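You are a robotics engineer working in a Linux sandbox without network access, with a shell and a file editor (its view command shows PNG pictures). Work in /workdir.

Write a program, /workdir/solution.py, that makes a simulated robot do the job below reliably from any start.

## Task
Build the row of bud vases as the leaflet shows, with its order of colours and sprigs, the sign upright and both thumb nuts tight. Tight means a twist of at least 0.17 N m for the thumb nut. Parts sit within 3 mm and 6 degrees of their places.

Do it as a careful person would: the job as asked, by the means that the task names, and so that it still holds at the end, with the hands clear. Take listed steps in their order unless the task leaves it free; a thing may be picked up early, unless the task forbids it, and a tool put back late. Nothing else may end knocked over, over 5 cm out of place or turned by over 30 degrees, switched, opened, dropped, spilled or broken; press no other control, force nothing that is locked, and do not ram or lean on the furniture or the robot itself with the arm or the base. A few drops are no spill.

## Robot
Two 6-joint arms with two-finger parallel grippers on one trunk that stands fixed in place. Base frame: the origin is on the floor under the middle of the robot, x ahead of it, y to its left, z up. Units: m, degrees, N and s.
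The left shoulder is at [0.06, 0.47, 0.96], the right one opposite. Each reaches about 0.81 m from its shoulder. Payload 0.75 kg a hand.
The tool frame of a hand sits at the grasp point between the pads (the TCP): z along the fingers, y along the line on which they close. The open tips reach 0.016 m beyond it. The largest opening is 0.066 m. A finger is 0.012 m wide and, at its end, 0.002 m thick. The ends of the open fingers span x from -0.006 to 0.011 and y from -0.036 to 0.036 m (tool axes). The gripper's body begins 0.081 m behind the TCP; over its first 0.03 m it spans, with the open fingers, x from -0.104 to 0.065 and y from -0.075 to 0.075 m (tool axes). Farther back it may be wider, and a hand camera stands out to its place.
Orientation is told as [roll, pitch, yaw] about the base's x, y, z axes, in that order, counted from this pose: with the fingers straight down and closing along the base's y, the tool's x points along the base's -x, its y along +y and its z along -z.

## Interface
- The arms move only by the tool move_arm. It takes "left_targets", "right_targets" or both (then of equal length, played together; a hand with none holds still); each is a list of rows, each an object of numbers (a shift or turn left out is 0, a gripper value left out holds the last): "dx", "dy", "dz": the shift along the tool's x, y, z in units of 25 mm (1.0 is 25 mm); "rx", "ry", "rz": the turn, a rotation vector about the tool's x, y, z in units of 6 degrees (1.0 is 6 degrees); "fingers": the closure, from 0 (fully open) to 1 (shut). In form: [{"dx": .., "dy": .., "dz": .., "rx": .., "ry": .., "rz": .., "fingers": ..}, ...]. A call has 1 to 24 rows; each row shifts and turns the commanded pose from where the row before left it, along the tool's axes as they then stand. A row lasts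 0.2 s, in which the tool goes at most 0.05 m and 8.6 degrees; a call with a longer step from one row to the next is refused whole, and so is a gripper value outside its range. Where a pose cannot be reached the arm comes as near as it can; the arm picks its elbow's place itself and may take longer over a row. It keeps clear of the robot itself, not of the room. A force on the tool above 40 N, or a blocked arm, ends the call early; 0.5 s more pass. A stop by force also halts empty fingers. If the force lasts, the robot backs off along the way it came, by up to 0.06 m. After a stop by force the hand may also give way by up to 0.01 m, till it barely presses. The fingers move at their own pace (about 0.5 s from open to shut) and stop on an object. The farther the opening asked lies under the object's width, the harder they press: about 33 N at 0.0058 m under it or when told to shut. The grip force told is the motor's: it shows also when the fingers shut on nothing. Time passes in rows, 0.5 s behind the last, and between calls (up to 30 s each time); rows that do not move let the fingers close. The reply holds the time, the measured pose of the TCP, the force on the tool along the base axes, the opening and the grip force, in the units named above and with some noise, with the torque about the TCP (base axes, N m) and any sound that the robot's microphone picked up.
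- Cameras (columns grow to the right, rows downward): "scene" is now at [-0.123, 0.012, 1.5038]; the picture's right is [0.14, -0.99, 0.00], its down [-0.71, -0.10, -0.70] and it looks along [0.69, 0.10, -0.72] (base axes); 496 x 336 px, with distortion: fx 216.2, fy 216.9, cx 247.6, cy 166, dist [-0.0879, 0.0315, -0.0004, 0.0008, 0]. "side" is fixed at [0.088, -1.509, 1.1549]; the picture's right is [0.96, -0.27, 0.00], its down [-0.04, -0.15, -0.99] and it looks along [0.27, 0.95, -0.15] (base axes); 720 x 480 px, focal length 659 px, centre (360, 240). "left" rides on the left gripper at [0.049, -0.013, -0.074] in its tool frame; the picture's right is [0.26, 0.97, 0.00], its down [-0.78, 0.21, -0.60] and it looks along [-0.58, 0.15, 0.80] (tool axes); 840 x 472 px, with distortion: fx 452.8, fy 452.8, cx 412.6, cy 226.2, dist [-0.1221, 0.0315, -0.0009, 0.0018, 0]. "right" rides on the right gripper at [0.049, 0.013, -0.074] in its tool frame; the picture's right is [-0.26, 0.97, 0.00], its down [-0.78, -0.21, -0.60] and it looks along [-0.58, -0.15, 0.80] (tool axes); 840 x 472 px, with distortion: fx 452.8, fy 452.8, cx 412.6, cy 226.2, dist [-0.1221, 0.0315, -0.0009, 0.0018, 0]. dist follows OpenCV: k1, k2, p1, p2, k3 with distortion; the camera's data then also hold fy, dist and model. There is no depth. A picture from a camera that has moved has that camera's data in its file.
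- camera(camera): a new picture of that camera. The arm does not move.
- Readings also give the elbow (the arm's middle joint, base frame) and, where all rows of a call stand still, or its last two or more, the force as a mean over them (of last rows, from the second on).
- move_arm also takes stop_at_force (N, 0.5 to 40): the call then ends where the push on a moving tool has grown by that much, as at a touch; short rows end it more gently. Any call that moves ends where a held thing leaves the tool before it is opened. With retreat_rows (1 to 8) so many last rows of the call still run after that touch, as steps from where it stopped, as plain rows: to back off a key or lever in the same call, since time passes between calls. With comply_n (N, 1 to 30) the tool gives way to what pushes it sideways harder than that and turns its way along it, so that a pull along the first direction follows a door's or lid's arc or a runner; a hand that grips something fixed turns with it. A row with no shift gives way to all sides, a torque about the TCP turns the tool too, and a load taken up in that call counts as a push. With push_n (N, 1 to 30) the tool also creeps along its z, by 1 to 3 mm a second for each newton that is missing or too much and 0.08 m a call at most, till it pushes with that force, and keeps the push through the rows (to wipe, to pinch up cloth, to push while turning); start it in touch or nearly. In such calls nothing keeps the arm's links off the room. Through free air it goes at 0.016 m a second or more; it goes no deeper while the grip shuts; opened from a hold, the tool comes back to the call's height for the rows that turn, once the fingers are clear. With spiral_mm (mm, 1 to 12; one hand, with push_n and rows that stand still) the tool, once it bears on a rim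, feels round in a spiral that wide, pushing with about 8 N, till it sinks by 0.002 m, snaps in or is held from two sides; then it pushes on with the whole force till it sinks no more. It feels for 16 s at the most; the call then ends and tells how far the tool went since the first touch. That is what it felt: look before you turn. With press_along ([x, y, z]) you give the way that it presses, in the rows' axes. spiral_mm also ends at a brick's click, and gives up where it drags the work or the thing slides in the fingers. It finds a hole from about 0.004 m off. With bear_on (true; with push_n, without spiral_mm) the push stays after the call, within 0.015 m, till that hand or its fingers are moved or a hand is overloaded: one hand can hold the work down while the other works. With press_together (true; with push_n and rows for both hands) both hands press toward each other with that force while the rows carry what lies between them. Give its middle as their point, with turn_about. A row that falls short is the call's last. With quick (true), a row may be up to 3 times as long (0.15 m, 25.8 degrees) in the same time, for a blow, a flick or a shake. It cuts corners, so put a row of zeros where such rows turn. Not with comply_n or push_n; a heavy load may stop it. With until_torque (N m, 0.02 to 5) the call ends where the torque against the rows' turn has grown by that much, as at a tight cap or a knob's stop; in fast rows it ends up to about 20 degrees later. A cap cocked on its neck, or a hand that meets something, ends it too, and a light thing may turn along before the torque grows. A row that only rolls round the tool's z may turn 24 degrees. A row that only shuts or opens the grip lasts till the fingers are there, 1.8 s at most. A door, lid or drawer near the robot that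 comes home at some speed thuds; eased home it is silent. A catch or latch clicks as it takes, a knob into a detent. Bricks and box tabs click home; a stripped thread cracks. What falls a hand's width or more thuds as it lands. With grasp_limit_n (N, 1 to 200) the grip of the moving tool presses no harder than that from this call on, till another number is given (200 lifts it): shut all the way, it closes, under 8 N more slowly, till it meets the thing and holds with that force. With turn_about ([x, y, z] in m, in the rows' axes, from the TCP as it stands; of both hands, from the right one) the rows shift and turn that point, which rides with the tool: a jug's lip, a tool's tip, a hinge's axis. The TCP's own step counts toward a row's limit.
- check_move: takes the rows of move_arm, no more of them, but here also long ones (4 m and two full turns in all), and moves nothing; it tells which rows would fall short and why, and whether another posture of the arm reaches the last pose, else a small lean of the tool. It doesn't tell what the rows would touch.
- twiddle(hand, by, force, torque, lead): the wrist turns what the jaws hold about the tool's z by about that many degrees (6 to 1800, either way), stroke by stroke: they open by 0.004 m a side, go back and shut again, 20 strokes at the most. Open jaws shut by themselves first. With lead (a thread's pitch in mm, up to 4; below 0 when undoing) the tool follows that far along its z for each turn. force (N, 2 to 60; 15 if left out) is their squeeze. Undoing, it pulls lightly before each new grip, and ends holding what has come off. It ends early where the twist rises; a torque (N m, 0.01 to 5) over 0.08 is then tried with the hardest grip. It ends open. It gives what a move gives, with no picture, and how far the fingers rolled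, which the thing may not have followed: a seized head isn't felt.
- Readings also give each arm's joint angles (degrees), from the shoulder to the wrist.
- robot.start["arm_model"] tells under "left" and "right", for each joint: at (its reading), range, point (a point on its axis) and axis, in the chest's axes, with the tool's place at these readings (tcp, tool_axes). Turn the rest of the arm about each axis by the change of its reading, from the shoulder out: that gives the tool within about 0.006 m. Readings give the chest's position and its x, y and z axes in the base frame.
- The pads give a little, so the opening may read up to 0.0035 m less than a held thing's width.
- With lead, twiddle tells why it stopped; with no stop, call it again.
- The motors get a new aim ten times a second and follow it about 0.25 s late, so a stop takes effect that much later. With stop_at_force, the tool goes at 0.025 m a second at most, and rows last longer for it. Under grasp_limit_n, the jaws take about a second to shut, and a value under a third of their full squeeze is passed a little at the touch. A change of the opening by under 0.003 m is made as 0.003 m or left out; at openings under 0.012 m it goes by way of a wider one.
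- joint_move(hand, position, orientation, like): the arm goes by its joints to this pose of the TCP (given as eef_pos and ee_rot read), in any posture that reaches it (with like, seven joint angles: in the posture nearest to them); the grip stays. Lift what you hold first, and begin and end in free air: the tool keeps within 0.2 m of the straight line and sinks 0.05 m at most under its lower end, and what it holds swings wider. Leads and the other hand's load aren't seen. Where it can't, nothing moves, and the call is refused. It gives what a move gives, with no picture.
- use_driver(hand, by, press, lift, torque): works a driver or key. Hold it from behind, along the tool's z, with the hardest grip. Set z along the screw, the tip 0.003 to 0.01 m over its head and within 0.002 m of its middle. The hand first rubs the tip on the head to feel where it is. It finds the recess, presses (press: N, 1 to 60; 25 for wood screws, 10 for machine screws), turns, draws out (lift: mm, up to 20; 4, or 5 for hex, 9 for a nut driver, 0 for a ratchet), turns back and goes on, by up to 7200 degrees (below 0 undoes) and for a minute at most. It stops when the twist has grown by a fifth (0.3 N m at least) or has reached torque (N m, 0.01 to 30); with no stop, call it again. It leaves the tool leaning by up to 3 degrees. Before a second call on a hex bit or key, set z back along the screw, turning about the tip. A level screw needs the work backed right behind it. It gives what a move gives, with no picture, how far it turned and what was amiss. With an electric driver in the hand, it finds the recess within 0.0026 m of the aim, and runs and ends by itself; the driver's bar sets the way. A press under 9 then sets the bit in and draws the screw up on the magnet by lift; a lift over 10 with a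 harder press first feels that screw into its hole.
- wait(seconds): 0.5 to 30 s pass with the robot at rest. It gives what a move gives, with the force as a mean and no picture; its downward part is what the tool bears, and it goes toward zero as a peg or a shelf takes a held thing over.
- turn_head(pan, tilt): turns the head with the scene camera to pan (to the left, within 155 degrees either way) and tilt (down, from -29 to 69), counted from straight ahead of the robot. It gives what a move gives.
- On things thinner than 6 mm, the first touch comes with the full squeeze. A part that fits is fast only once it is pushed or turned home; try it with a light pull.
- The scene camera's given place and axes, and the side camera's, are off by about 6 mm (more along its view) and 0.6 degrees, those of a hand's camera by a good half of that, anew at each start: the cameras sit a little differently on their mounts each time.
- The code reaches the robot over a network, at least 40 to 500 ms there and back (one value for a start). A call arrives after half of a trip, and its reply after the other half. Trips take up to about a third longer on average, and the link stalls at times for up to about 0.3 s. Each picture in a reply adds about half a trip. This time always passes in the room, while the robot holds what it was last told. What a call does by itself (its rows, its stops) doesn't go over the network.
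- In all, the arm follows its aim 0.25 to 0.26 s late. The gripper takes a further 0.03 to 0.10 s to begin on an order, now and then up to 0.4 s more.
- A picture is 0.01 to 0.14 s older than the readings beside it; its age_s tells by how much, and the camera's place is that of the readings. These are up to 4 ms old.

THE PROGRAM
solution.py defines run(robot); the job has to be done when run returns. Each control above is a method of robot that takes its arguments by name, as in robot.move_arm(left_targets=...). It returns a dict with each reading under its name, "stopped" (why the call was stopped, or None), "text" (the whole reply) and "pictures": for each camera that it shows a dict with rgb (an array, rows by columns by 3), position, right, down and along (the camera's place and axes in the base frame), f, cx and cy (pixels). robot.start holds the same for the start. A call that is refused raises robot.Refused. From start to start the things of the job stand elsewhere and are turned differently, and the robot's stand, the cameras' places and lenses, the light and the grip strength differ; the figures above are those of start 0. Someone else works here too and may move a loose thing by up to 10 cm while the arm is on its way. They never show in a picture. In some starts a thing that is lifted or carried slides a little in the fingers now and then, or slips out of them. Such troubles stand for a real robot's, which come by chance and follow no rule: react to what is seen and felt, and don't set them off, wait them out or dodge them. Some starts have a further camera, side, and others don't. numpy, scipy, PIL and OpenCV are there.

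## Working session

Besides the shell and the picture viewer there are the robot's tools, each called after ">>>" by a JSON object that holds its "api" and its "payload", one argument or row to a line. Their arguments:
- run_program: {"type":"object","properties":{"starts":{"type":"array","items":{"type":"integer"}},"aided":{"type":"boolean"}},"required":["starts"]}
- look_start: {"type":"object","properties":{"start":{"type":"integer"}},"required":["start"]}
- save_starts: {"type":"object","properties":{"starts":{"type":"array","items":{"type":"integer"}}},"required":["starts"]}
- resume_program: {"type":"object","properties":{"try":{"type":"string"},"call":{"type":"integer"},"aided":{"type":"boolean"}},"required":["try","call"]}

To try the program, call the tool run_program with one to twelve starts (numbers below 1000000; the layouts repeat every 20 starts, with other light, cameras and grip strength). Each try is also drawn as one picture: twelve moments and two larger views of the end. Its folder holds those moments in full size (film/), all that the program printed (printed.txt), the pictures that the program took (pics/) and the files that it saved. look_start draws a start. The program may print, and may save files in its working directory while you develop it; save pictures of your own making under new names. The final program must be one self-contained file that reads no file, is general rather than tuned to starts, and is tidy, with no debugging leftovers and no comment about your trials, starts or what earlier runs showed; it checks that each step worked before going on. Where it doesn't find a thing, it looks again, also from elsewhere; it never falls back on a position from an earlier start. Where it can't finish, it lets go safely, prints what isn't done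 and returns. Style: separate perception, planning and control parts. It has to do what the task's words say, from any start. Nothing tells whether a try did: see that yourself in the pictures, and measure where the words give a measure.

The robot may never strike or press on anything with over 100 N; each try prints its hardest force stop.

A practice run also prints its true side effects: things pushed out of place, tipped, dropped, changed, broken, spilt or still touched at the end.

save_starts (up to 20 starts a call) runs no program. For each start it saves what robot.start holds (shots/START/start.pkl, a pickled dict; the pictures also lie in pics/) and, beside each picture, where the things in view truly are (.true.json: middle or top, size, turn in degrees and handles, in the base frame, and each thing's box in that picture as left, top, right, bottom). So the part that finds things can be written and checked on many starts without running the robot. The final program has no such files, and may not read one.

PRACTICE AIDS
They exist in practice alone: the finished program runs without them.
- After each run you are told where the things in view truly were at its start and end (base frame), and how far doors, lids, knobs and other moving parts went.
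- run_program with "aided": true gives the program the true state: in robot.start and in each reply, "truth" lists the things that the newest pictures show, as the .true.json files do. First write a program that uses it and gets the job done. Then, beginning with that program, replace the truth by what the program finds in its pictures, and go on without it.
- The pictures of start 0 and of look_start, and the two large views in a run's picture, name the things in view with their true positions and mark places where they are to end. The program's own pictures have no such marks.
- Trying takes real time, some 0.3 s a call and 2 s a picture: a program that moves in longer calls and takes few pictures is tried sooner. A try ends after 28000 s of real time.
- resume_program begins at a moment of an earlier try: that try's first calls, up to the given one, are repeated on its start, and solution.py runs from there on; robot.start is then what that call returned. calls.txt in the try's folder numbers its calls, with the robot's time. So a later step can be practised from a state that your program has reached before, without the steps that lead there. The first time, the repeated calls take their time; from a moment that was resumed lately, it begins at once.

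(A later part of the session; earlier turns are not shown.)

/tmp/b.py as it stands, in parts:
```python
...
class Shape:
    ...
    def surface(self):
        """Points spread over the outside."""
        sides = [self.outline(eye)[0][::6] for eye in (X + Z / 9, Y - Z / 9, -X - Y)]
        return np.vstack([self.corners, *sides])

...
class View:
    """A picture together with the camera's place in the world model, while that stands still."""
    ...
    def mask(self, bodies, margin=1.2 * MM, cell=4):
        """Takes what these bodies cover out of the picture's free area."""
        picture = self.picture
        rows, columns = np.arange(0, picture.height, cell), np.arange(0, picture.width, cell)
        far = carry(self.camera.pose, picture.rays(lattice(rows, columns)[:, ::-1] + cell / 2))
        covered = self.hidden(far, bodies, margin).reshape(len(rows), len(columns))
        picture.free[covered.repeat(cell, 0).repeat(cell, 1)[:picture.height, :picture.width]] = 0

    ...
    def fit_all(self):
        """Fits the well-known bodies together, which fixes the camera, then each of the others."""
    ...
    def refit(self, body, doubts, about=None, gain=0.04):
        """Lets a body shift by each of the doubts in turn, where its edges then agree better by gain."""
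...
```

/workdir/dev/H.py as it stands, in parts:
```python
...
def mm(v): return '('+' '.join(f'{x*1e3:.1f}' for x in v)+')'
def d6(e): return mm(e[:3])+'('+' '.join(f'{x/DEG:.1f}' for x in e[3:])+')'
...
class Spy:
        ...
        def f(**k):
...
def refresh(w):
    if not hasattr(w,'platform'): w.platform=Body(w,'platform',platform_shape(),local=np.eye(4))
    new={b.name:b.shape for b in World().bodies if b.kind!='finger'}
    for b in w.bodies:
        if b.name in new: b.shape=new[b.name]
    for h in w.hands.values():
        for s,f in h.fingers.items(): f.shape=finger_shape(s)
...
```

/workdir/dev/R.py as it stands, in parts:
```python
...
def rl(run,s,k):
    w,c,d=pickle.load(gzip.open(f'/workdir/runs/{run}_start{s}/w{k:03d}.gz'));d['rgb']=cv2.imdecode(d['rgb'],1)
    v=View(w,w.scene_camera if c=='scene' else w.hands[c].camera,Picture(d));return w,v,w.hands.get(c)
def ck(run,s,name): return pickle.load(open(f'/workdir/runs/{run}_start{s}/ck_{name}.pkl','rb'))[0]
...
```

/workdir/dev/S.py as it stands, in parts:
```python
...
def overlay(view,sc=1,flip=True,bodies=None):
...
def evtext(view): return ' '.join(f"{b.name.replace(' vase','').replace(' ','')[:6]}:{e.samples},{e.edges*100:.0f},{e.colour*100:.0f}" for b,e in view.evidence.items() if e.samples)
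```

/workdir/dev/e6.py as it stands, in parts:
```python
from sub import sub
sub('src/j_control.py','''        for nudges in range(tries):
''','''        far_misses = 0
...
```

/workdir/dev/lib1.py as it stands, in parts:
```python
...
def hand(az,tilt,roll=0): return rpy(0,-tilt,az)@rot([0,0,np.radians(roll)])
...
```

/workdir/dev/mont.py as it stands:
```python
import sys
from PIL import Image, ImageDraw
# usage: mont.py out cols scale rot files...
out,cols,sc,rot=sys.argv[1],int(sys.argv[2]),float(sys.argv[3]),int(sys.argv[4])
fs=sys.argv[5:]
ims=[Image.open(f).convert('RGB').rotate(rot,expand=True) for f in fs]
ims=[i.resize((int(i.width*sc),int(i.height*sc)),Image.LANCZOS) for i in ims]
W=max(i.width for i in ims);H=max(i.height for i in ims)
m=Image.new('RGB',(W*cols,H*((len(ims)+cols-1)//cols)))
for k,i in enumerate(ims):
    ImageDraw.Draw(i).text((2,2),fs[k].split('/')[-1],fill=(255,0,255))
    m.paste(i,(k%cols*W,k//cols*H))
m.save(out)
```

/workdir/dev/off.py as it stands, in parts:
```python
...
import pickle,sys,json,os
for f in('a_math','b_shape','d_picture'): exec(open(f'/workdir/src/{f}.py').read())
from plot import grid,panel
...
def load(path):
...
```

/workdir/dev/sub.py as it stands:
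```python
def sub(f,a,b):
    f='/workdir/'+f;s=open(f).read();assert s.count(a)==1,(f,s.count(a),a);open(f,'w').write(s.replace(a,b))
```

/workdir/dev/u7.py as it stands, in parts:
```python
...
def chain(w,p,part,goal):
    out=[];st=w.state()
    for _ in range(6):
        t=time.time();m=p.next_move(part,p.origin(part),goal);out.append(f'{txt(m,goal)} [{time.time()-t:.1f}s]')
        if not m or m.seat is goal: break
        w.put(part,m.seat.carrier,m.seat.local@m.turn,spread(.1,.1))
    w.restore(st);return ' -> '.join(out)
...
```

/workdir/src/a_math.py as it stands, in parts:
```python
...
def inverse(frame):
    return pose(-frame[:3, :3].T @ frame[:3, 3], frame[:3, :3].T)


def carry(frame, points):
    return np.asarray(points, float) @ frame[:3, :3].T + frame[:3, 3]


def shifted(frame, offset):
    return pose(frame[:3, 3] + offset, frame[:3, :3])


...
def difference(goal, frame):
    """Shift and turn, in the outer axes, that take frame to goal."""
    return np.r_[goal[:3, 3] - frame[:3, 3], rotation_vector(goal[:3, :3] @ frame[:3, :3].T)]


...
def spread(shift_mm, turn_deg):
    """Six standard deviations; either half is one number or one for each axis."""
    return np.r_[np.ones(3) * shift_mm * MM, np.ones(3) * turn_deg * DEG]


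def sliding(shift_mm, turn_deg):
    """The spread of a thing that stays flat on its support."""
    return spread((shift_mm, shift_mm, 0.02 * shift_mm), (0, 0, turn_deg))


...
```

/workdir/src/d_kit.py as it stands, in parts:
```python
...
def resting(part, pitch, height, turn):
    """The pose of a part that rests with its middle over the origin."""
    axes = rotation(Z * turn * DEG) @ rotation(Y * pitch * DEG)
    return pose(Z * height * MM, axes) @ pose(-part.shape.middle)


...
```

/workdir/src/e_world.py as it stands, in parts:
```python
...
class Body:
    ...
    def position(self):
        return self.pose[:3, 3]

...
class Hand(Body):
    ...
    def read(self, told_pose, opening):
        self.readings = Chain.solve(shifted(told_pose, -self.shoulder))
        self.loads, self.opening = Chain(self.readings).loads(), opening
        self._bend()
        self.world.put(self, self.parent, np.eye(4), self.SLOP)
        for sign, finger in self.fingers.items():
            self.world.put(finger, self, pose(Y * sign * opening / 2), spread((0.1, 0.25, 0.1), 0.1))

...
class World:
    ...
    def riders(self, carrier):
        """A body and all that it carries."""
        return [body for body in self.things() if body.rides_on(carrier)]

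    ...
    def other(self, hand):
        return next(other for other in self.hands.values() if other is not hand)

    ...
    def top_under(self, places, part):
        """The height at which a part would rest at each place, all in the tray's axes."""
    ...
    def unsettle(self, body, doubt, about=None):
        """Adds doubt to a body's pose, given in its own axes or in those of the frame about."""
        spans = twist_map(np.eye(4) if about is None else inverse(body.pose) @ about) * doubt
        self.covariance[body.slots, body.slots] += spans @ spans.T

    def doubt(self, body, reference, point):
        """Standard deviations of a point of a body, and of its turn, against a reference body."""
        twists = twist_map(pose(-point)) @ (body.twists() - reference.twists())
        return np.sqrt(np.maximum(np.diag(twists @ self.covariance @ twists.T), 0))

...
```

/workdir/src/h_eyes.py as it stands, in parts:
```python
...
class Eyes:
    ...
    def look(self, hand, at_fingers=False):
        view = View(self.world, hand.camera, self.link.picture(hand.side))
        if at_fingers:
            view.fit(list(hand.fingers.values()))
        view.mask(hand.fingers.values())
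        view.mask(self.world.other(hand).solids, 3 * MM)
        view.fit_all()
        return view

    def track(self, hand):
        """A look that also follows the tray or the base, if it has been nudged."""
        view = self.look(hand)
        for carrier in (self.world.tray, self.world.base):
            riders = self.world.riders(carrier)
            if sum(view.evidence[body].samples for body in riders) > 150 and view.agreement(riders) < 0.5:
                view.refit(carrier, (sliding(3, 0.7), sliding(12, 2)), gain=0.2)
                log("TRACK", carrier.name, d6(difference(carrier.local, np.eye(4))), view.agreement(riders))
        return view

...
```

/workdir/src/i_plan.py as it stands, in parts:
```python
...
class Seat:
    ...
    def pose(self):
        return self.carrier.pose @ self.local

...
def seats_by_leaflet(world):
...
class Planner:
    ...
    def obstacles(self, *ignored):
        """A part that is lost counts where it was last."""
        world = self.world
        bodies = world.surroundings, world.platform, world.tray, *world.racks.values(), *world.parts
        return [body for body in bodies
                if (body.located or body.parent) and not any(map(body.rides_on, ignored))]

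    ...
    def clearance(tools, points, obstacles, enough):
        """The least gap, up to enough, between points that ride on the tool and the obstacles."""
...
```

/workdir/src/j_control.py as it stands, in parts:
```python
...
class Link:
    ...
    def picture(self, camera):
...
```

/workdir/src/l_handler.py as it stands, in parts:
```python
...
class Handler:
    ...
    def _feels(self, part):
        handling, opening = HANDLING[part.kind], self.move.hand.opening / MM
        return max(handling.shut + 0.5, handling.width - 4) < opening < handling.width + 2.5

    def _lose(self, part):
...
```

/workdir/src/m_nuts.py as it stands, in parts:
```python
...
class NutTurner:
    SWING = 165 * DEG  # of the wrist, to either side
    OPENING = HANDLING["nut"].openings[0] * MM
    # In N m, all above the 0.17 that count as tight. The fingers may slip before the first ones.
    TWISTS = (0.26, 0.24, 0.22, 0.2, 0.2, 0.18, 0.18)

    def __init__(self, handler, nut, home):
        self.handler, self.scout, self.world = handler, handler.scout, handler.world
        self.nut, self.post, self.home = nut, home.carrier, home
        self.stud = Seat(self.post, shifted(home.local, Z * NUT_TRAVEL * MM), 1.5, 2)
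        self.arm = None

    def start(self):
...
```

```bash
cd /workdir && cat dev/R.py && sed -n 1,219p src/e_world.py
```

```text
from H import *
from plot import grid
D.log=sys.stdout
def rl(run,s,k):
    w,c,d=pickle.load(gzip.open(f'/workdir/runs/{run}_start{s}/w{k:03d}.gz'));d['rgb']=cv2.imdecode(d['rgb'],1)
    v=View(w,w.scene_camera if c=='scene' else w.hands[c].camera,Picture(d));return w,v,w.hands.get(c)
def ck(run,s,name): return pickle.load(open(f'/workdir/runs/{run}_start{s}/ck_{name}.pkl','rb'))[0]
def moves(run,s):
    f=open(f'/workdir/runs/{run}_start{s}/moves.pkl','rb');M=[]
    while 1:
        try: M.append(pickle.load(f))
        except EOFError: return M
def seen(run,s,k):
    w,v,h=rl(run,s,k);v.mask(h.fingers.values());v.mask(w.other(h).solids,3*MM);v.fit_all();return w,v,h
# =====================================================================================
# World model: the poses of the robot's and the kit's parts, with one joint covariance
# =====================================================================================

class Body:
    """A rigid thing with an uncertain pose, given in the axes of the body that carries it."""

    def __init__(self, world, name, shape=None, parent=None, local=None, doubt=np.zeros(6)):
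        self.world, self.name, self.shape, self.parent = world, name, shape, parent
        self.located = local is not None
        self.local = np.eye(4) if local is None else local
        self.slots = world.allocate(doubt)
        world.bodies.append(self)

    @property
    def pose(self):
        return self.local if self.parent is None else self.parent.pose @ self.local

    @property
    def kind(self):
        return self.name.split()[-1]

    @property
    def position(self):
        return self.pose[:3, 3]

    @property
    def middle(self):
        return carry(self.pose, self.shape.middle)

    @property
    def held(self):
        return isinstance(self.parent, Hand)

    @property
    def known(self):
        return self.located and (self.parent is None or self.parent.known)

    def at(self, x, y, z):
        """The pose of a point given in millimetres in this body's axes."""
        return self.pose @ pose(np.array([x, y, z]) * MM)

    def rides_on(self, other):
        return self is other or (self.parent is not None and self.parent.rides_on(other))

    def twists(self):
        """How this body moves with each number of the world's state."""
        result = np.zeros((6, len(self.world.covariance)))
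        result[:, self.slots] = twist_map(self.pose)
        return result if self.parent is None else result + self.parent.twists()

    def state(self):
        return self.parent, self.local, self.located

    def restore(self, state):
        self.parent, self.local, self.located = state

    def correct(self, change):
        step = change[self.slots]
        self.local = self.local @ pose(step[:3], rotation(step[3:]))


class Hand(Body):
    """The true tool frame: the joint readings, corrected for zero offsets and flex under load."""

    OFFSET_DOUBT = np.array([1.5, 0.8, 0.8, 3.0, 3.0, 3.0]) * DEG
    FLEX_DOUBT = np.array([0, 0.1, 0.1, 0.2, 0.2, 0]) * DEG
    SLOP = spread(0.25, 0.06)

    def __init__(self, world, side):
        self.side = side
        self.shoulder = SHOULDER * (1, SIDES[side], 1)
        stand = Body(world, f"{side} stand", local=pose(self.shoulder), doubt=spread(6, (0.5, 0.5, 0)))
        super().__init__(world, f"{side} hand", gripper_shape(), stand, np.eye(4), self.SLOP)
        self.error_slots = world.allocate(np.r_[self.OFFSET_DOUBT, self.FLEX_DOUBT])
        self.errors = np.zeros(12)
        self.readings, self.loads, self.opening = np.zeros(6), np.zeros(6), FULL_OPENING
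        self.chain = Chain(self.readings)
        self.camera = Body(world, side, None, self, hand_camera_mount(side), spread(3, 0.3))
        self.fingers = {sign: Body(world, f"{side} finger", finger_shape(sign), self, np.eye(4))
                        for sign in (1, -1)}

    @property
    def pose(self):
        return self.parent.pose @ self.chain.tool @ self.local

    @property
    def solids(self):
        return [self, *self.fingers.values()]

    def read(self, told_pose, opening):
        self.readings = Chain.solve(shifted(told_pose, -self.shoulder))
        self.loads, self.opening = Chain(self.readings).loads(), opening
        self._bend()
        self.world.put(self, self.parent, np.eye(4), self.SLOP)
        for sign, finger in self.fingers.items():
            self.world.put(finger, self, pose(Y * sign * opening / 2), spread((0.1, 0.25, 0.1), 0.1))

    def angles_for(self, tool):
        """The true joint angles that put the tool at a pose."""
        return Chain.solve(inverse(self.parent.pose) @ tool)

    def tool_at(self, angles):
        return self.parent.pose @ Chain(angles).tool

    def misreading(self, loads):
        return self.errors[:6] + self.errors[6:] * loads

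    def twists(self):
        result = super().twists()
        joints = twist_map(self.parent.pose) @ self.chain.jacobian(np.zeros(3))
        result[:, self.error_slots] = np.c_[joints, joints * self.loads]
        return result

    def state(self):
        return super().state(), self.errors

    def restore(self, state):
        super().restore(state[0])
        self.errors = state[1]
        self._bend()

    def correct(self, change):
        super().correct(change)
        self.errors = self.errors + change[self.error_slots]
        self._bend()

    def _bend(self):
        self.chain = Chain(self.readings + self.misreading(self.loads))


class World:
    def __init__(self):
        self.bodies, self.covariance = [], np.zeros((0, 0))
        self.hands = {side: Hand(self, side) for side in SIDES}
        self.platform = Body(self, "platform", platform_shape(), local=np.eye(4))
        self.head = Body(self, "head", local=np.eye(4))
        self.scene_camera = Body(self, "scene", None, self.head, np.eye(4), spread((7, 7, 18), 0.5))
        self.tray = Body(self, "tray", tray_shape())
        self.racks = {name: Body(self, name, shape, self.tray, level_pose(x * MM, y * MM, 0),
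                                 spread((0.3, 0.3, 0.1), (0, 0, 0.1)))
                      for name, (shape, (x, y)) in rack_shapes().items()}
        self.surroundings = Body(self, "surroundings", surroundings_shape(), self.tray, np.eye(4))
        self.base = Body(self, "base", base_shape())
        self.rail = Body(self, "rail", rail_shape())
        self.sign = Body(self, "sign", sign_shape())
        self.posts = [Body(self, "post", post_shape()) for _ in SOCKET_YS]
        self.nuts = [Body(self, "nut", nut_shape()) for _ in SOCKET_YS]
        self.vases = [Body(self, f"{colour} vase", vase_shape(colour)) for colour in VASE_COLOURS]
        self.sprigs = [Body(self, f"{kind} sprig", sprig_shape(kind))
                       for kind, seats in SPRIG_SEATS.items() for _ in seats]
        self.parts = [self.base, self.rail, self.sign, *self.posts, *self.nuts, *self.vases,
                      *self.sprigs]

    def things(self):
        """All located bodies other than the robot's."""
        return [body for body in (self.tray, *self.racks.values(), *self.parts) if body.known]

    def riders(self, carrier):
        """A body and all that it carries."""
        return [body for body in self.things() if body.rides_on(carrier)]

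    def lost(self):
        return [part for part in self.parts if not part.located]

    def other(self, hand):
        return next(other for other in self.hands.values() if other is not hand)

    def held_by(self, hand):
        return next((part for part in self.parts if part.located and part.parent is hand), None)

    def top_under(self, places, part):
        """The height at which a part would rest at each place, all in the tray's axes."""
        heights = np.full(len(places), -TRAY_HEIGHT * MM)
        for body in (self.tray, self.base, self.racks["post rack"], self.racks["sprig rack"]):
            if body.known and body.shape.size > 1.1 * part.shape.size:
                local = carry(inverse(body.pose) @ self.tray.pose, places)
                corner = body.shape.corners.max(0)
                heights[(np.abs(local[:, :2]) < corner[:2]).all(1)] = corner[2]
        return heights

    def allocate(self, doubt):
        first = len(self.covariance)
        self.covariance = np.pad(self.covariance, (0, len(doubt)))
        self.covariance[first:, first:] = np.diag(doubt ** 2)
        return slice(first, first + len(doubt))

    def put(self, body, parent, local, doubt, about=None):
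        """Gives a body a new carrier and pose, and forgets what was known of the old one."""
        body.parent, body.local, body.located = parent, local, True
        self.covariance[body.slots] = self.covariance[:, body.slots] = 0
        self.unsettle(body, doubt, about)

    def unsettle(self, body, doubt, about=None):
        """Adds doubt to a body's pose, given in its own axes or in those of the frame about."""
        spans = twist_map(np.eye(4) if about is None else inverse(body.pose) @ about) * doubt
        self.covariance[body.slots, body.slots] += spans @ spans.T

    def doubt(self, body, reference, point):
        """Standard deviations of a point of a body, and of its turn, against a reference body."""
        twists = twist_map(pose(-point)) @ (body.twists() - reference.twists())
        return np.sqrt(np.maximum(np.diag(twists @ self.covariance @ twists.T), 0))

    def own_doubt(self, body):
        """How far a body's points may lie from where its carrier is thought to have them."""
        variances = np.diag(self.covariance)[body.slots]
        return float(np.sqrt(variances[:3].max() + variances[3:].max() * body.shape.size ** 2))

    def state(self):
        return [body.state() for body in self.bodies], self.covariance.copy()

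    def restore(self, state, change=None):
        self.covariance = state[1].copy()
        for body, saved in zip(self.bodies, state[0]):
            body.restore(saved)
            if change is not None:
                body.correct(change)
```

```bash
cd /workdir && cat > dev/v1.py <<'E'
from R import *
def show(run,s,k):
    w,c,d=pickle.load(gzip.open(f'/workdir/runs/{run}_start{s}/w{k:03d}.gz'))
    t=w.tray.pose
    print(run,k,c[0],'tray',d6(difference(t,np.eye(4))),'base',mm(w.base.local[:3,3]),'fl',*[mm(carry(inverse(t)@p.pose,np.array([0,0,.1]))[:2]) for p in w.sprigs], 'Rerr',np.round(w.hands['right'].errors[:6]/DEG,2))
for k in (12,30,60,90,110,130,140,150): 
    try: show('025',4,k)
    except Exception as e: print(k,e)
import glob
ks=sorted(int(f[-6:-3]) for f in glob.glob('/workdir/runs/029_start4/w*.gz'))
print(ks[0])
for k in ks[:60:8]+[199,200,201,202]: show('029',4,k)
E
cd dev && python3 v1.py
```

```text
025 12 r tray (536.0 19.6 747.8)(0.0 0.0 -0.1) base (-79.4 0.1 -0.0) fl (117.9 -372.1) (118.4 -312.2) (118.4 -252.1) (42.7 -372.1) (42.7 -312.0) (42.6 -252.0) Rerr [-0.23  0.32 -0.16  0.39  0.97 -1.65]
025 30 r tray (535.7 18.9 748.0)(0.0 0.0 -0.1) base (-79.4 0.1 -0.0) fl (117.5 -371.9) (118.6 -312.0) (118.5 -252.0) (42.2 -371.9) (42.8 -311.9) (42.7 -251.9) Rerr [-0.22  0.45 -0.02  0.34  1.01 -1.61]
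025 60 l tray (536.5 19.0 748.8)(0.0 0.0 -0.1) base (-79.5 0.1 -0.1) fl (118.1 -372.1) (118.3 -312.0) (118.3 -252.0) (42.0 -371.9) (42.5 -311.9) (42.3 -252.0) Rerr [-0.25  0.39 -0.04  0.34  1.02 -1.63]
025 90 l tray (536.5 19.2 749.1)(0.0 0.0 -0.1) base (-79.5 -0.1 -0.0) fl (118.2 -372.3) (118.3 -312.2) (118.3 -252.2) (41.9 -372.0) (42.2 -312.1) (42.2 -252.1) Rerr [-0.27  0.43 -0.12  0.34  1.02 -1.65]
025 110 l tray (536.2 19.2 749.0)(0.0 0.0 -0.1) base (-80.5 0.2 0.0) fl (118.3 -372.3) (118.4 -312.2) (118.4 -252.2) (42.1 -372.1) (42.2 -312.0) (42.3 -252.1) Rerr [-0.27  0.31 -0.04  0.34  0.99 -1.64]
025 130 r tray (536.2 19.3 749.2)(0.0 0.0 -0.1) base (-80.3 -0.2 0.0) fl (118.3 -372.2) (118.4 -312.1) (118.4 -252.2) (42.1 -372.0) (42.2 -312.0) (42.3 -252.0) Rerr [-0.27  0.32 -0.11  0.35  1.   -1.65]
025 140 r tray (535.8 19.1 749.6)(0.0 0.0 -0.1) base (-80.6 -0.3 -0.0) fl (118.5 -372.4) (118.6 -312.2) (118.6 -252.2) (42.0 -372.0) (42.1 -311.9) (42.2 -251.9) Rerr [-0.23 -0.03  0.15  0.35  1.   -1.59]
025 150 r tray (535.8 19.1 750.2)(0.0 0.0 -0.1) base (-80.8 -0.6 0.0) fl (-67.8 131.1) (118.2 -311.9) (118.7 -252.3) (42.2 -372.0) (42.1 -311.9) (42.0 -251.9) Rerr [-0.25 -0.35  0.31  0.37  1.01 -1.62]
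139
029 139 r tray (536.0 19.4 749.3)(0.0 0.0 -0.1) base (-80.6 -0.3 -0.0) fl (118.3 -372.2) (118.4 -312.1) (118.4 -252.1) (42.1 -372.0) (42.2 -311.9) (42.3 -251.9) Rerr [-0.25  0.31 -0.1   0.36  1.   -1.65]
029 147 r tray (536.0 19.4 749.3)(0.0 0.0 -0.1) base (-80.5 -0.2 -0.0) fl (118.3 -372.2) (118.4 -312.1) (118.4 -252.1) (42.1 -372.0) (42.2 -311.9) (42.2 -251.9) Rerr [-0.25  0.3  -0.09  0.36  1.01 -1.66]
029 155 r tray (536.0 19.4 749.2)(0.0 0.0 -0.1) base (-80.7 -0.3 -0.0) fl (118.3 -372.1) (118.4 -312.0) (118.4 -252.1) (42.1 -371.9) (42.2 -311.9) (42.2 -251.8) Rerr [-0.25  0.31 -0.11  0.36  1.01 -1.67]
029 163 r tray (536.1 19.5 749.1)(0.0 0.0 -0.1) base (-80.6 -0.2 0.0) fl (118.2 -372.1) (118.4 -311.9) (118.4 -252.1) (42.0 -371.9) (42.2 -311.8) (42.2 -251.8) Rerr [-0.25  0.32 -0.12  0.36  1.   -1.67]
029 171 l tray (536.0 19.5 748.9)(0.0 0.0 -0.1) base (-80.8 -0.3 -0.0) fl (118.2 -372.1) (118.4 -311.9) (118.4 -252.1) (42.0 -371.9) (42.2 -311.8) (42.2 -251.7) Rerr [-0.24  0.31 -0.12  0.36  1.   -1.67]
029 179 l tray (535.9 19.6 748.9)(0.0 0.0 -0.1) base (-80.5 -0.4 -0.1) fl (118.2 -372.1) (118.4 -311.9) (118.4 -252.1) (42.1 -371.9) (42.2 -311.8) (42.2 -251.7) Rerr [-0.23  0.31 -0.12  0.36  1.   -1.67]
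029 187 l tray (535.7 19.8 748.8)(0.0 0.0 -0.1) base (-80.6 -0.4 -0.1) fl (118.3 -372.1) (118.4 -311.9) (118.4 -252.1) (42.1 -371.9) (42.2 -311.8) (42.2 -251.7) Rerr [-0.22  0.31 -0.12  0.36  1.   -1.67]
029 195 l tray (535.7 19.8 748.8)(0.0 0.0 -0.1) base (-80.5 -0.5 -0.1) fl (118.3 -372.1) (118.4 -311.9) (118.4 -252.1) (42.1 -371.9) (42.2 -311.8) (42.2 -251.7) Rerr [-0.22  0.31 -0.12  0.36  1.   -1.67]
029 199 l tray (535.7 19.9 748.8)(0.0 0.0 -0.1) base (-80.6 -0.6 -0.1) fl (118.3 -372.1) (118.4 -311.9) (118.4 -252.1) (42.1 -371.9) (42.2 -311.8) (42.2 -251.7) Rerr [-0.21  0.31 -0.12  0.36  1.   -1.67]
029 200 r tray (535.7 19.8 748.8)(0.0 0.0 -0.1) base (-80.5 -0.6 -0.1) fl (118.3 -372.1) (118.4 -311.9) (118.4 -252.1) (42.1 -371.9) (42.2 -311.8) (42.2 -251.7) Rerr [-0.21  0.31 -0.12  0.36  1.   -1.67]
029 201 r tray (534.2 13.9 749.1)(0.0 0.0 -0.1) base (-80.6 -0.6 -0.1) fl (118.4 -372.3) (118.7 -312.1) (118.7 -252.3) (42.3 -372.0) (42.2 -311.9) (42.2 -251.8) Rerr [-0.23  0.25 -0.1   0.36  1.02 -1.69]
029 202 r tray (534.7 14.4 749.2)(0.0 0.0 -0.2) base (-80.3 -0.6 -0.1) fl (118.3 -372.2) (118.9 -312.2) (118.8 -252.3) (42.3 -372.0) (42.2 -311.9) (42.1 -251.7) Rerr [-0.24  0.24 -0.1   0.36  1.04 -1.7 ]
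```

```bash
cd /workdir && grep -n -A22 "== s7" runs/025_start4/log.txt | cut -c1-170; for s in 11 15; do grep -A6 "== s7" runs/025_start$s/log.txt | cut -c1-170; done; grep -c TRACK runs/02[2-5]_start*/log.txt
```

```text
332:== s7 call 595 t 1315.8
333-money plant sprig right tilt 68 (0.0 0.0 108.0) (650.3 -356.3 749.2) 
334-  v139 #601 r 
335-  v140 #605 r 
336-  v141 #608 r 
337-TRACK base (-80.5 -0.3 -0.0)(0.0 0.0 0.1) 0.46313650461149813
338-   hold 0.0031 (0.4 -0.0 1.1)(0.4 0.2 -0.2) sprig:60,80,69 vase:15,53,30
339-  v142 #610 r 
340-   hold 0.0031 (0.4 0.0 1.3)(0.4 0.1 -0.3) sprig:60,84,74 vase:0,0,50
341-  v143 #614 r 
342-   hold 0.0031 (0.3 0.0 1.4)(0.3 -0.1 -0.2) sprig:60,85,94 vase:0,0,50
343-  v144 #617 l 
344-   hold 0.0031 (0.3 0.0 1.4)(0.3 0.2 -0.2) sprig:113,83,82 vase:52,65,68
345-   at (92.5 0.5)
346-   at (88.1 0.9)
347-   at (78.9 0.2)
348-   at (72.1 0.6)
349-   at (42.4 1.3)
350-   at (11.5 0.6)
351-   at (3.3 1.2)
352-  v145 #627 r 
353-   hold 0.0031 (0.3 0.0 1.3)(0.4 0.1 -0.2) sprig:29,76,64 vase:41,72,50
354-   in (0.4 0.4)
== s7 call 719 t 1596.0
money plant sprig right tilt 68 (0.0 0.0 108.0) (646.0 -350.4 748.4) 
  v161 #726 r 
  v162 #730 r 
  v163 #735 r 
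   hold 0.0027 (-0.3 0.3 0.6)(-0.4 -0.1 -0.4) sprig:46,78,67 vase:6,26,41
  v164 #737 r 
== s7 call 599 t 1416.2
money plant sprig right tilt 60 (0.0 0.0 108.0) (643.3 -355.3 747.4) 
  v140 #605 r base:36,34,20
  v141 #609 r base:45,38,30
  v142 #612 r base:41,35,30
   hold 0.0034 (1.0 0.2 -0.4)(-0.2 0.6 -0.8) sprig:52,87,71 vase:16,81,69
  v143 #614 r 
runs/022_start4/log.txt:0
runs/022_start5/log.txt:0
runs/022_start6/log.txt:0
runs/022_start7/log.txt:0
runs/022_start8/log.txt:0
runs/022_start9/log.txt:0
runs/024_start10/log.txt:2
runs/024_start11/log.txt:0
runs/024_start12/log.txt:0
runs/024_start13/log.txt:0
runs/024_start14/log.txt:1
runs/024_start15/log.txt:0
runs/024_start16/log.txt:0
runs/024_start17/log.txt:1
runs/024_start18/log.txt:1
runs/025_start11/log.txt:0
runs/025_start15/log.txt:0
runs/025_start4/log.txt:3
```

```bash
cd /workdir && cat dev/S.py | head -60; cat dev/mv.sh
```

```text
"""loads the src parts into this namespace, with drawing helpers"""
import glob,pickle,sys,os,time,json
for f in sorted(glob.glob('/workdir/src/*.py')): exec(compile(open(f).read(),f,'exec'))
np.set_printoptions(suppress=True,linewidth=220,precision=2)
def overlay(view,sc=1,flip=True,bodies=None):
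    im=((view.picture.rgb[...,::-1]/255.)**.75*255).astype(np.uint8)
    e=cv2.morphologyEx(view.picture.free,cv2.MORPH_GRADIENT,np.ones((2,2)));im[e>0]=(160,100,0)
    im=cv2.resize(im,None,fx=sc,fy=sc,interpolation=cv2.INTER_CUBIC if sc>1 else cv2.INTER_AREA)
    B=bodies or view.world.things();s=view._sample(B,5/sc)
    for u,o in zip(s.pixels,s.owners):
        ev=view.evidence.get(B[o],Evidence())
        cv2.circle(im,tuple(np.rint(((u+.5)*sc-.5)*8).astype(int)),7,(0,255,0) if ev.confirms else (0,0,255),-1,cv2.LINE_AA,3)
    return np.ascontiguousarray(im[::-1,::-1]) if flip and view.camera.name!='scene' else im
def evtext(view): return ' '.join(f"{b.name.replace(' vase','').replace(' ','')[:6]}:{e.samples},{e.edges*100:.0f},{e.colour*100:.0f}" for b,e in view.evidence.items() if e.samples)
#!/bin/bash
# mv.sh run start scale cols k...
r=$1;s=$2;sc=$3;c=$4;shift 4
python3 /workdir/dev/mont.py /workdir/dev/m.png $c $sc 0 $(for k in "$@"; do printf "/workdir/runs/${r}_start${s}/v%03d.jpg " $k; done)
```

```bash
cd /workdir/dev && cat > v2.py <<'E'
from R import *
w,v,h=rl('029',4,200)
v.mask(h.fingers.values());v.mask(w.other(h).solids,3*MM)
a=overlay(v,1);p0=h.camera.pose.copy();t0=w.tray.pose.copy()
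print('doubt',w.doubt(h.camera,w.tray,h.camera.at(0,0,200)[:3,3])*1e3, h.readings/DEG)
v.fit_all();print(evtext(v));print(d6(difference(inverse(w.tray.pose)@h.camera.pose,inverse(t0)@p0)))
b=overlay(v,1)
v.refit(w.tray,(sliding(3,.7),sliding(12,2)),gain=.2);print(evtext(v));print(d6(difference(inverse(w.tray.pose)@h.camera.pose,inverse(t0)@p0)))
c=overlay(v,1)
cv2.imwrite('m.png',np.vstack([np.hstack([a,b]),np.hstack([c,v.picture.rgb[::-1,::-1,::-1]])]))
E
python3 v2.py
```

```text
doubt [0.39 0.4  0.55 2.04 1.43 1.52] [ -11.27   52.87   62.18   68.07   77.19 -108.5 ]
tray:51,71,99 railra:14,50,50 rail:53,55,67 post:6,63,17 nut:6,69,63 nut:9,4,76 red:10,67,72 white:10,17,10 green:10,24,22 blue:7,3,50 purple:3,27,50 moneyp:77,77,84 moneyp:67,81,88 moneyp:60,80,90 flower:69,12,14 flower:63,21,11 flower:58,5,20
(-0.8 0.3 0.0)(0.0 -0.1 -0.0)
tray:49,73,99 railra:13,61,50 rail:51,63,88 post:5,71,18 nut:8,54,53 nut:7,70,70 red:11,60,28 orange:11,50,50 white:3,18,18 green:9,52,31 blue:6,28,50 purple:3,55,50 moneyp:76,74,84 moneyp:67,82,87 moneyp:59,80,89 flower:68,67,60 flower:63,71,58 flower:58,72,64
(0.9 6.3 0.3)(0.0 -0.1 -0.0)
```

View /workdir/dev/m.png

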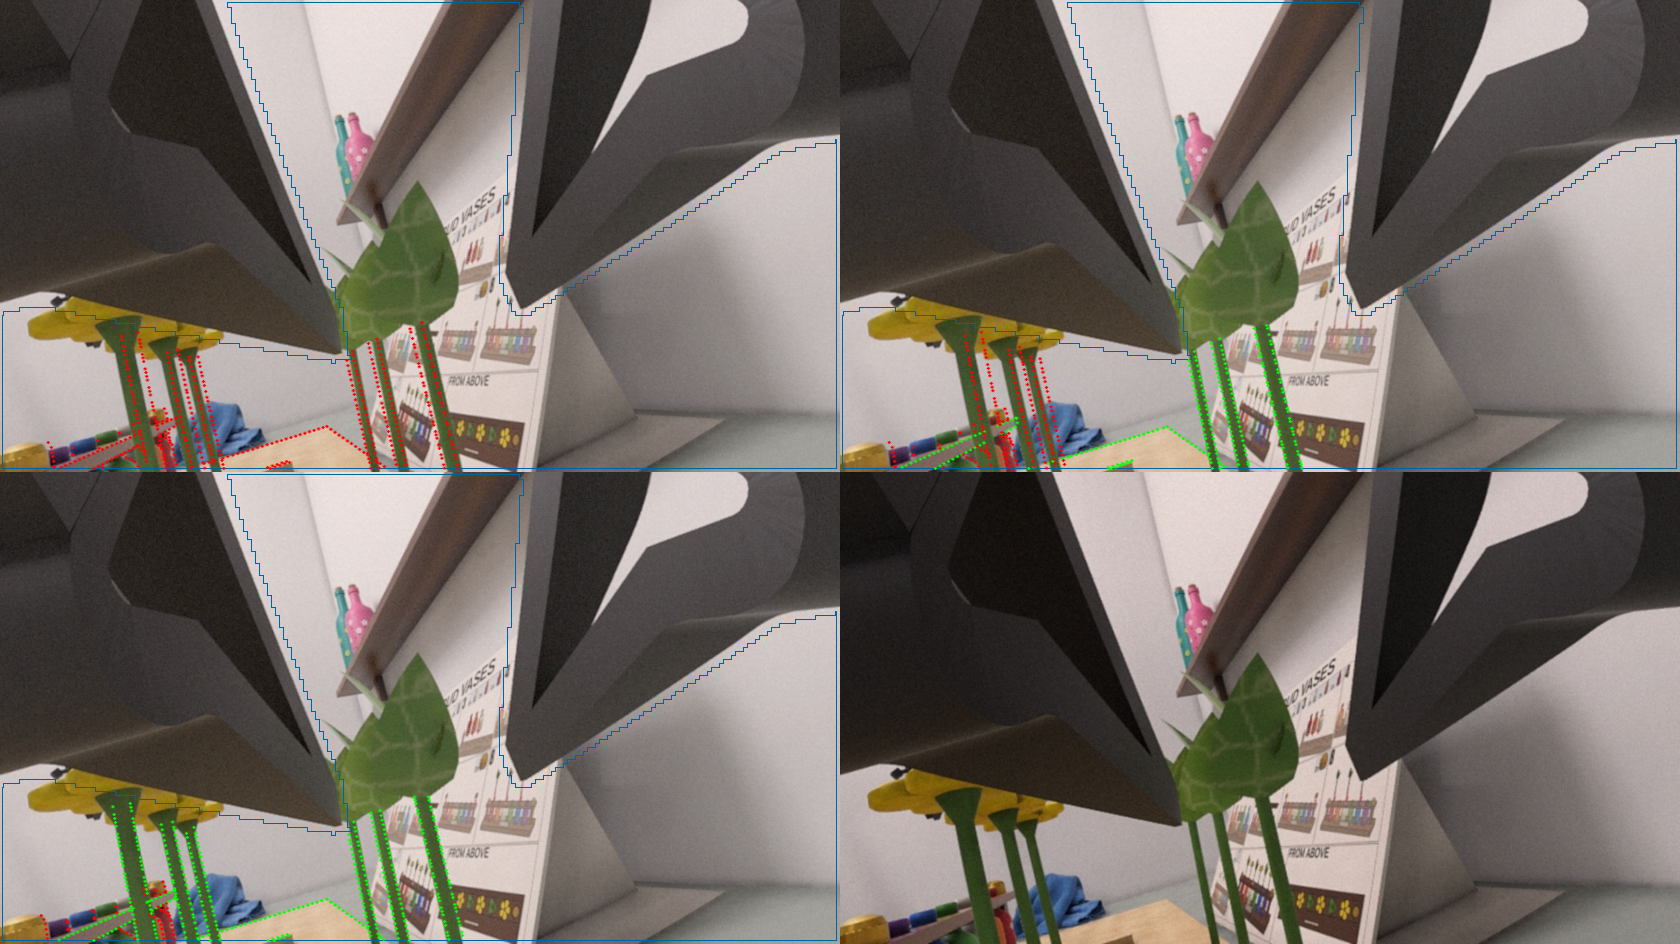

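```bash
cd /workdir/dev && cat sub.py && cat > e1.py <<'E'
from sub import sub
sub('h_eyes','''        view = View(self.world, hand.camera, self.link.picture(hand.side))
''','''        for sprig in self.world.sprigs:  # they stand loosely, and their lean drifts
            self.world.unsettle(sprig, spread(0, (0.12, 0.12, 0)))
        view = View(self.world, hand.camera, self.link.picture(hand.side))
''')
sub('h_eyes','''            riders = self.world.riders(carrier)
''','''            riders = [body for body in self.world.riders(carrier) if body.kind != "sprig"]
''')
sub('l_handler','''        return max(handling.shut + 0.5, handling.width - 4) < opening < handling.width + 2.5
''','''        blocked = opening > handling.shut + 0.7 or self.arm.squeeze > 2
        return blocked and max(handling.shut, handling.width - 4) < opening < handling.width + 2.5
''')
sub('j_control','''    @property
    def twist(self):''','''    @property
    def squeeze(self):
        return self.link.readings[f"{self.side}_grasp_force"]

    @property
    def twist(self):''')
sub('m_nuts','(0.26, 0.24, 0.22, 0.2, 0.2, 0.18, 0.18)','(0.26, 0.26, 0.24, 0.24, 0.22, 0.22, 0.2, 0.2, 0.18, 0.18)')
E
python3 e1.py; cat u7.py; cat ../src/d_kit.py
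```

```text
def sub(f,a,b):
    f='/workdir/'+f;s=open(f).read();assert s.count(a)==1,(f,s.count(a),a);open(f,'w').write(s.replace(a,b))
from R import *
def txt(m,goal): return m and f"{m.hand.side[0]} tilt {np.sign(-m.tool[2,0]+1e-6)*(180-tilt_of(m.tool)/DEG):.0f} {mm(carry(m.tool,PAD))} c{m.cost:.1f}"+('' if m.seat is goal else f' via {mm(m.seat.local[:3,3])}{tilt_of(m.seat.local)/DEG:.0f}')
def chain(w,p,part,goal):
    out=[];st=w.state()
    for _ in range(6):
        t=time.time();m=p.next_move(part,p.origin(part),goal);out.append(f'{txt(m,goal)} [{time.time()-t:.1f}s]')
        if not m or m.seat is goal: break
        w.put(part,m.seat.carrier,m.seat.local@m.turn,spread(.1,.1))
    w.restore(st);return ' -> '.join(out)
if __name__=='__main__':
  for run,s in (('022',4),('024',17)):
    j=ck(run,s,'s20');w=j.world;refresh(w);p=Planner(w);seats=seats_by_leaflet(w)
    w.put(w.rail,w.racks['rail rack'],pose((0,0,.014)),spread(.1,.1))
    for part in (*w.posts,*w.vases,w.sign,w.rail,*w.nuts,*w.sprigs):
        print(part.name,round(p.rise(part)*1e3),chain(w,p,part,seats[part]))
        w.put(part,seats[part].carrier,seats[part].local,spread(.1,.1))
# =====================================================================================
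# The kit: sizes of its parts and of the tray it comes on, and the leaflet's order
# =====================================================================================

VASE_COLOURS = ("red", "orange", "white", "green", "blue", "purple")  # from the left
SPRIG_SEATS = {"money plant": (0, 2, 4), "flower": (1, 3, 5)}

# In millimetres. The base's x points away from its sign slot, its y to the left.
TRAY_HEIGHT, REST_HEIGHT = 6, 14
BASE_HEIGHT, ROW_X, SLOT_X = 24, 12, -31
SEAT_YS = (135, 81, 27, -27, -81, -135)
SOCKET_YS = (177, -177)
SEAT_DEPTH, SOCKET_DEPTH, SLOT_DEPTH = 9, 18, 9
POST_SHOULDER, POST_HEIGHT, VASE_HEIGHT, RAIL_HEIGHT, SIGN_HEIGHT = 82.5, 100, 94, 10, 30
VASE_FLOOR, NUT_TRAVEL = 6, 6

# How each kind of part can rest on a level top: its pitch in degrees, the height of its middle
# in millimetres, and the turns about the vertical that look different.
RESTS = {
    "base": ((0, 12, range(-45, 46, 3)),),
    "rail": ((0, 5, range(-90, 90, 3)), (0, 5 + REST_HEIGHT, range(-30, 31, 3))),
    "post": ((0, 50, range(-45, 45, 15)), (90, 8.8, range(0, 360, 8))),
    "vase": ((0, 47, (0,)), (90, 19.9, range(0, 360, 10))),
    "sign": ((0, 15, range(-90, 90, 10)), (90, 2.5, range(-90, 90, 10))),
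    "nut": ((0, 8, (0,)), (180, 8, (0,)), (90, 12, range(0, 360, 20))),
    "sprig": ((84, 11, range(0, 360, 4)),),
}

# Log ratios red/green and blue/green, and log brightness against the tray's wood.
COLOURS = {
    "pine": (0.14, -0.26, 0.0), "walnut": (0.24, -0.22, -0.62), "brass": (0.24, -0.9, -0.45),
    "red": (1.1, 0.12, -0.8), "orange": (0.69, -0.75, -0.62), "white": (0.04, -0.05, 0.0),
    "green": (-0.52, -0.74, -0.7), "blue": (-0.68, 0.62, -0.62), "purple": (0.46, 0.72, -0.66),
    "yellow": (0.12, -1.45, -0.33), "leaf": (-0.26, -0.72, -0.87), "cream": (0.09, -0.17, -0.15),
}


def resting(part, pitch, height, turn):
    """The pose of a part that rests with its middle over the origin."""
    axes = rotation(Z * turn * DEG) @ rotation(Y * pitch * DEG)
    return pose(Z * height * MM, axes) @ pose(-part.shape.middle)


def tray_shape():
    shape = Shape(3).box(0, 0, 339, 859, -TRAY_HEIGHT, 0, ("top",))
    return shape.patch("pine", (-150, 145), np.linspace(-400, 400, 9), (0,))


def rack_shapes():
    """The racks on the tray, each with its place in the tray's axes."""
    rests = Shape()
    for y in (-108, 108):
        rests.box(0, y, 70, 11.8, 0, REST_HEIGHT, ("top",))
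    return {"post rack": (Shape().box(0, 0, 44, 130, 0, 16, ("top", "bottom")), (-45, -305)),
            "sprig rack": (Shape().box(0, 0, 110, 170, 0, 40), (80, -315)),
            "sign rack": (Shape().box(0, 0, 30, 98.5, 0, 8, ("top", "bottom")), (-125, 320)),
            "rail rack": (rests, (50, 0))}


def surroundings_shape():
    """Room to stay out of: the table, the leaflet leaning behind the tray, and what lies beside."""
    shape = Shape().box(0, 0, 900, 1600, -100, -TRAY_HEIGHT, ())
    for y in (-630, 630):
        shape.box(0, y, 500, 380, -100, 60, ())
    return shape.hull([(x, y, z) for x, z in ((170, 0), (400, 0), (400, 300), (290, 300))
                       for y in (-270, 270)])


def base_shape():
    shape = Shape().box(0, 0, 90, 400, 0, BASE_HEIGHT).rectangle(SLOT_X, 0, BASE_HEIGHT, 6.8, 71.6)
    for y in SEAT_YS:
        shape.circle(ROW_X, y, BASE_HEIGHT, 20.75)
    for y in SOCKET_YS:
        shape.rectangle(ROW_X, y, BASE_HEIGHT, 18.7, 18.7)
    return shape.patch("walnut", (-36, 36), np.linspace(-190, 190, 9), (BASE_HEIGHT - 2,))


def rail_shape():
    shape = Shape().box(0, 0, 38, 390, 0, RAIL_HEIGHT)
    for radius, ys in ((11, SEAT_YS), (3.9, SOCKET_YS)):
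        for y in ys:
            shape.circle(0, y, RAIL_HEIGHT, radius)
    return shape.patch("walnut", (-12, 12), (-188, -108, -54, 0, 54, 108, 188), (RAIL_HEIGHT - 2,))


def post_shape():
    shape = Shape(1).box(0, 0, 17.6, 17.6, 0, POST_SHOULDER)
    shape.profile([(2.9, POST_SHOULDER), (2.9, POST_HEIGHT - 2)])
    shape.drum(2, POST_SHOULDER, POST_HEIGHT)
    return shape.patch("walnut", (-3, 3), (-3, 3), (35, 50, 65, 77))


def vase_shape(colour):
    shape = Shape(1)
    shape.profile([(19.85, 4), (19.85, 54), (19.2, 57), (18.2, 60), (15.5, 63), (8.8, 68.5)])
    shape.profile([(8.8, 68.5), (8.65, 87)]).profile([(9.1, 89), (9.1, 92.5)])
    shape.drum(8.3, 60, VASE_HEIGHT).drum(19, 0, 4)
    shape.circle(0, 0, VASE_HEIGHT, 6.4).circle(0, 0, 1, 19.55, -Z, wall=True)
    return shape.patch(colour, (-9, 9), (-9, 9), (14, 32, 50)).patch(colour, (0,), (0,), (66, 76, 86))


def sign_shape():
    shape = Shape(1).box(0, 0, 4.9, 69.6, 0, SIGN_HEIGHT)
    return shape.patch("cream", (0,), (-31, -15, 0, 15, 31), (SIGN_HEIGHT - 2,))


def nut_shape():
    shape = Shape(0.8).profile([(12.05, 0), (12.05, 11.5), (10.4, 16)])
    shape.circle(0, 0, 0, 11.9, -Z, wall=True).circle(0, 0, 16, 10.4)
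    return shape.patch("brass", (-4, 4), (-4, 4), (6, 10))


def sprig_shape(kind):
    shape = Shape(1).patch("leaf", (0,), (0,), np.linspace(45, 120, 8))
    if kind == "flower":
        shape.profile([(2, 1), (2, 140)]).drum(19, 141, 148)
        return shape.patch("yellow", (-8, 8), (-8, 8), (145,))
    shape.profile([(2, 1), (2, 124)]).drum(8, 124, 140).drum(13, 140, 155).drum(19, 155, 172)
    return shape.patch("leaf", (-5, 5), (-5, 5), (148,))

Traceback (most recent call last):
  File "/workdir/dev/e1.py", line 2, in <module>
    sub('h_eyes','''        view = View(self.world, hand.camera, self.link.picture(hand.side))
    ~~~^^^^^^^^^^^^^^^^^^^^^^^^^^^^^^^^^^^^^^^^^^^^^^^^^^^^^^^^^^^^^^^^^^^^^^^^^^^^^^^^^^^^^^^
  File "/workdir/dev/sub.py", line 2, in sub
    f='/workdir/'+f;s=open(f).read();assert s.count(a)==1,(f,s.count(a),a);open(f,'w').write(s.replace(a,b))
                      ~~~~^^^
FileNotFoundError: [Errno 2] No such file or directory: '/workdir/h_eyes'
```

```bash
cd /workdir/dev && cat > sub.py <<'E'
def sub(f,a,b):
    f='/workdir/'+(f if '.' in f else f'src/{f}.py');s=open(f).read();assert s.count(a)==1,(f,s.count(a),a);open(f,'w').write(s.replace(a,b))
E
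python3 e1.py
grep -h -B3 -A12 "left the tool" ../runs/024_start1[0-8]/log.txt ../runs/025_start*/log.txt ../runs/022_start*/log.txt | grep -E "left the tool|examined|tilt" | cut -c1-150
```

```text
#350 move_arm stopped in row 1 (left hand): the held thing left the tool; the commanded pose is now the measured one {}
SETBACK start the left nut the left arm was stopped: stopped in row 1 (left hand): the held thing left the tool; the commanded pose is now the measure
examined nut (337.4 -0.9 737.3)(0.0 -0.3 29.8) [Evidence(samples=78, edges=0.834445787320206, colour=0.7654346445620501), Evidence(samples=78, edges=0
nut None tilt None (337.4 -0.9 737.3)
#350 move_arm stopped in row 5 (right hand): the held thing left the tool; the commanded pose is now the measured one {}
SETBACK start the left nut the right arm was stopped: stopped in row 5 (right hand): the held thing left the tool; the commanded pose is now the measu
examined nut (426.7 -284.5 767.2)(1.0 178.6 0.2) [Evidence(samples=68, edges=0.7957264022180361, colour=0.7617445551346573), Evidence(samples=67, edge
nut None tilt None (426.7 -284.5 767.2)
#144 move_arm stopped in row 8 (left hand): the held thing left the tool; the commanded pose is now the measured one {}
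SETBACK place the orange vase the left arm was stopped: stopped in row 8 (left hand): the held thing left the tool; the commanded pose is now the meas
examined orange vase (459.4 294.5 768.6)(113.2 25.5 -113.2) [(132, 0.84, 0.83), (148, 0.81, 0.82), (150, 0.8, 0.8)]
orange vase left tilt 55 (0.0 0.0 82.0) (459.4 294.5 768.6) 
#251 move_arm stopped in row 5 (left hand): the held thing left the tool; the commanded pose is now the measured one {}
SETBACK set the purple vase the left arm was stopped: stopped in row 5 (left hand): the held thing left the tool; the commanded pose is now the measur
examined purple vase (498.4 342.9 749.7)(-0.1 0.5 0.3) [Evidence(samples=140, edges=0.8546627420287395, colour=0.9379143564352471), Evidence(samples=1
purple vase left tilt 45 (498.4 342.9 749.7)
```

```bash
cd /workdir/dev && cat > v3.py <<'E'
from u7 import *
import sys
j=ck('025',4,'s7');w=j.world;refresh(w);p=Planner(w);seats=seats_by_leaflet(w)
part=w.sprigs[0];rng=np.random.default_rng(int(sys.argv[1]));n=ok=0
while n<12:
    a=np.array([rng.choice([.042,.118]),rng.uniform(-.37,-.25)]);b=np.array([-.068,rng.uniform(-.135,.135)])
    foot=a+(b-a)*rng.uniform(0,1)+rng.normal(0,.02,2);turn=rng.uniform(0,360)
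    att=resting(part,84,11,turn);loc=shifted(att,np.r_[foot-att[:2,3],0])
    loc[2,3]+=w.top_under(carry(loc,part.shape.middle)[None],part)[0]
    w.put(part,w.tray,loc,spread(.1,.1))
    if p.clearance([part.pose],part.shape.surface(),p.obstacles(part)[3:],.01)<0 or loc[2,3]>.015: continue
    n+=1;c=chain(w,p,part,seats[part]);ok+='None' not in c
    print(mm(part.position[:2]),round(turn),c[:200],flush=True)
print(ok,n)
E
(timeout 500 python3 v3.py 1 > o1.txt &  timeout 500 python3 v3.py 2 > o2.txt; wait); cat o1.txt o2.txt
```

```text
(556.9 -286.8) 94 None [11.1s]
(518.1 -82.7) 331 None [11.1s]
(520.0 -42.7) 12 None [10.8s]
(506.3 -107.0) 56 None [10.7s]
(535.4 -340.4) 271 None [10.9s]
(564.7 -124.4) 341 r tilt 125 (0.0 0.0 90.0) c17.1 via (-193.2 -94.5 -4.0)84 [10.9s] -> r tilt 76 (0.0 0.0 108.0) c2.7 [0.8s]
(630.0 -154.8) 57 None [10.8s]
(556.2 -182.8) 1 None [10.9s]
(542.3 -110.7) 327 r tilt 125 (0.0 0.0 90.0) c18.4 via (-193.2 -94.5 -4.0)84 [10.9s] -> r tilt 76 (0.0 0.0 108.0) c2.7 [0.8s]
(500.2 -51.4) 353 None [10.8s]
(530.4 -141.4) 274 None [11.2s]
(536.4 -156.9) 271 None [10.8s]
2 12
(672.4 -253.6) 68 None [10.6s]
(506.7 -145.9) 67 None [11.0s]
(541.2 -67.3) 351 None [10.8s]
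(507.8 52.9) 330 None [10.8s]
(584.3 -201.6) 39 None [10.6s]
(564.8 -193.6) 47 None [11.0s]
(539.5 -8.6) 5 None [10.6s]
(551.4 -78.1) 37 r tilt 125 (0.0 0.0 90.0) c15.8 via (-193.2 -94.5 -4.0)84 [10.8s] -> r tilt 76 (0.0 0.0 108.0) c2.7 [0.8s]
(574.7 -80.7) 2 None [10.8s]
(508.5 -134.8) 348 None [10.9s]
(532.2 -67.7) 58 None [10.5s]
(586.5 -173.2) 55 r tilt 125 (-0.0 0.0 90.0) c17.3 via (-193.2 -94.5 -4.0)84 [10.6s] -> r tilt 76 (0.0 0.0 108.0) c2.7 [0.8s]
2 12
```

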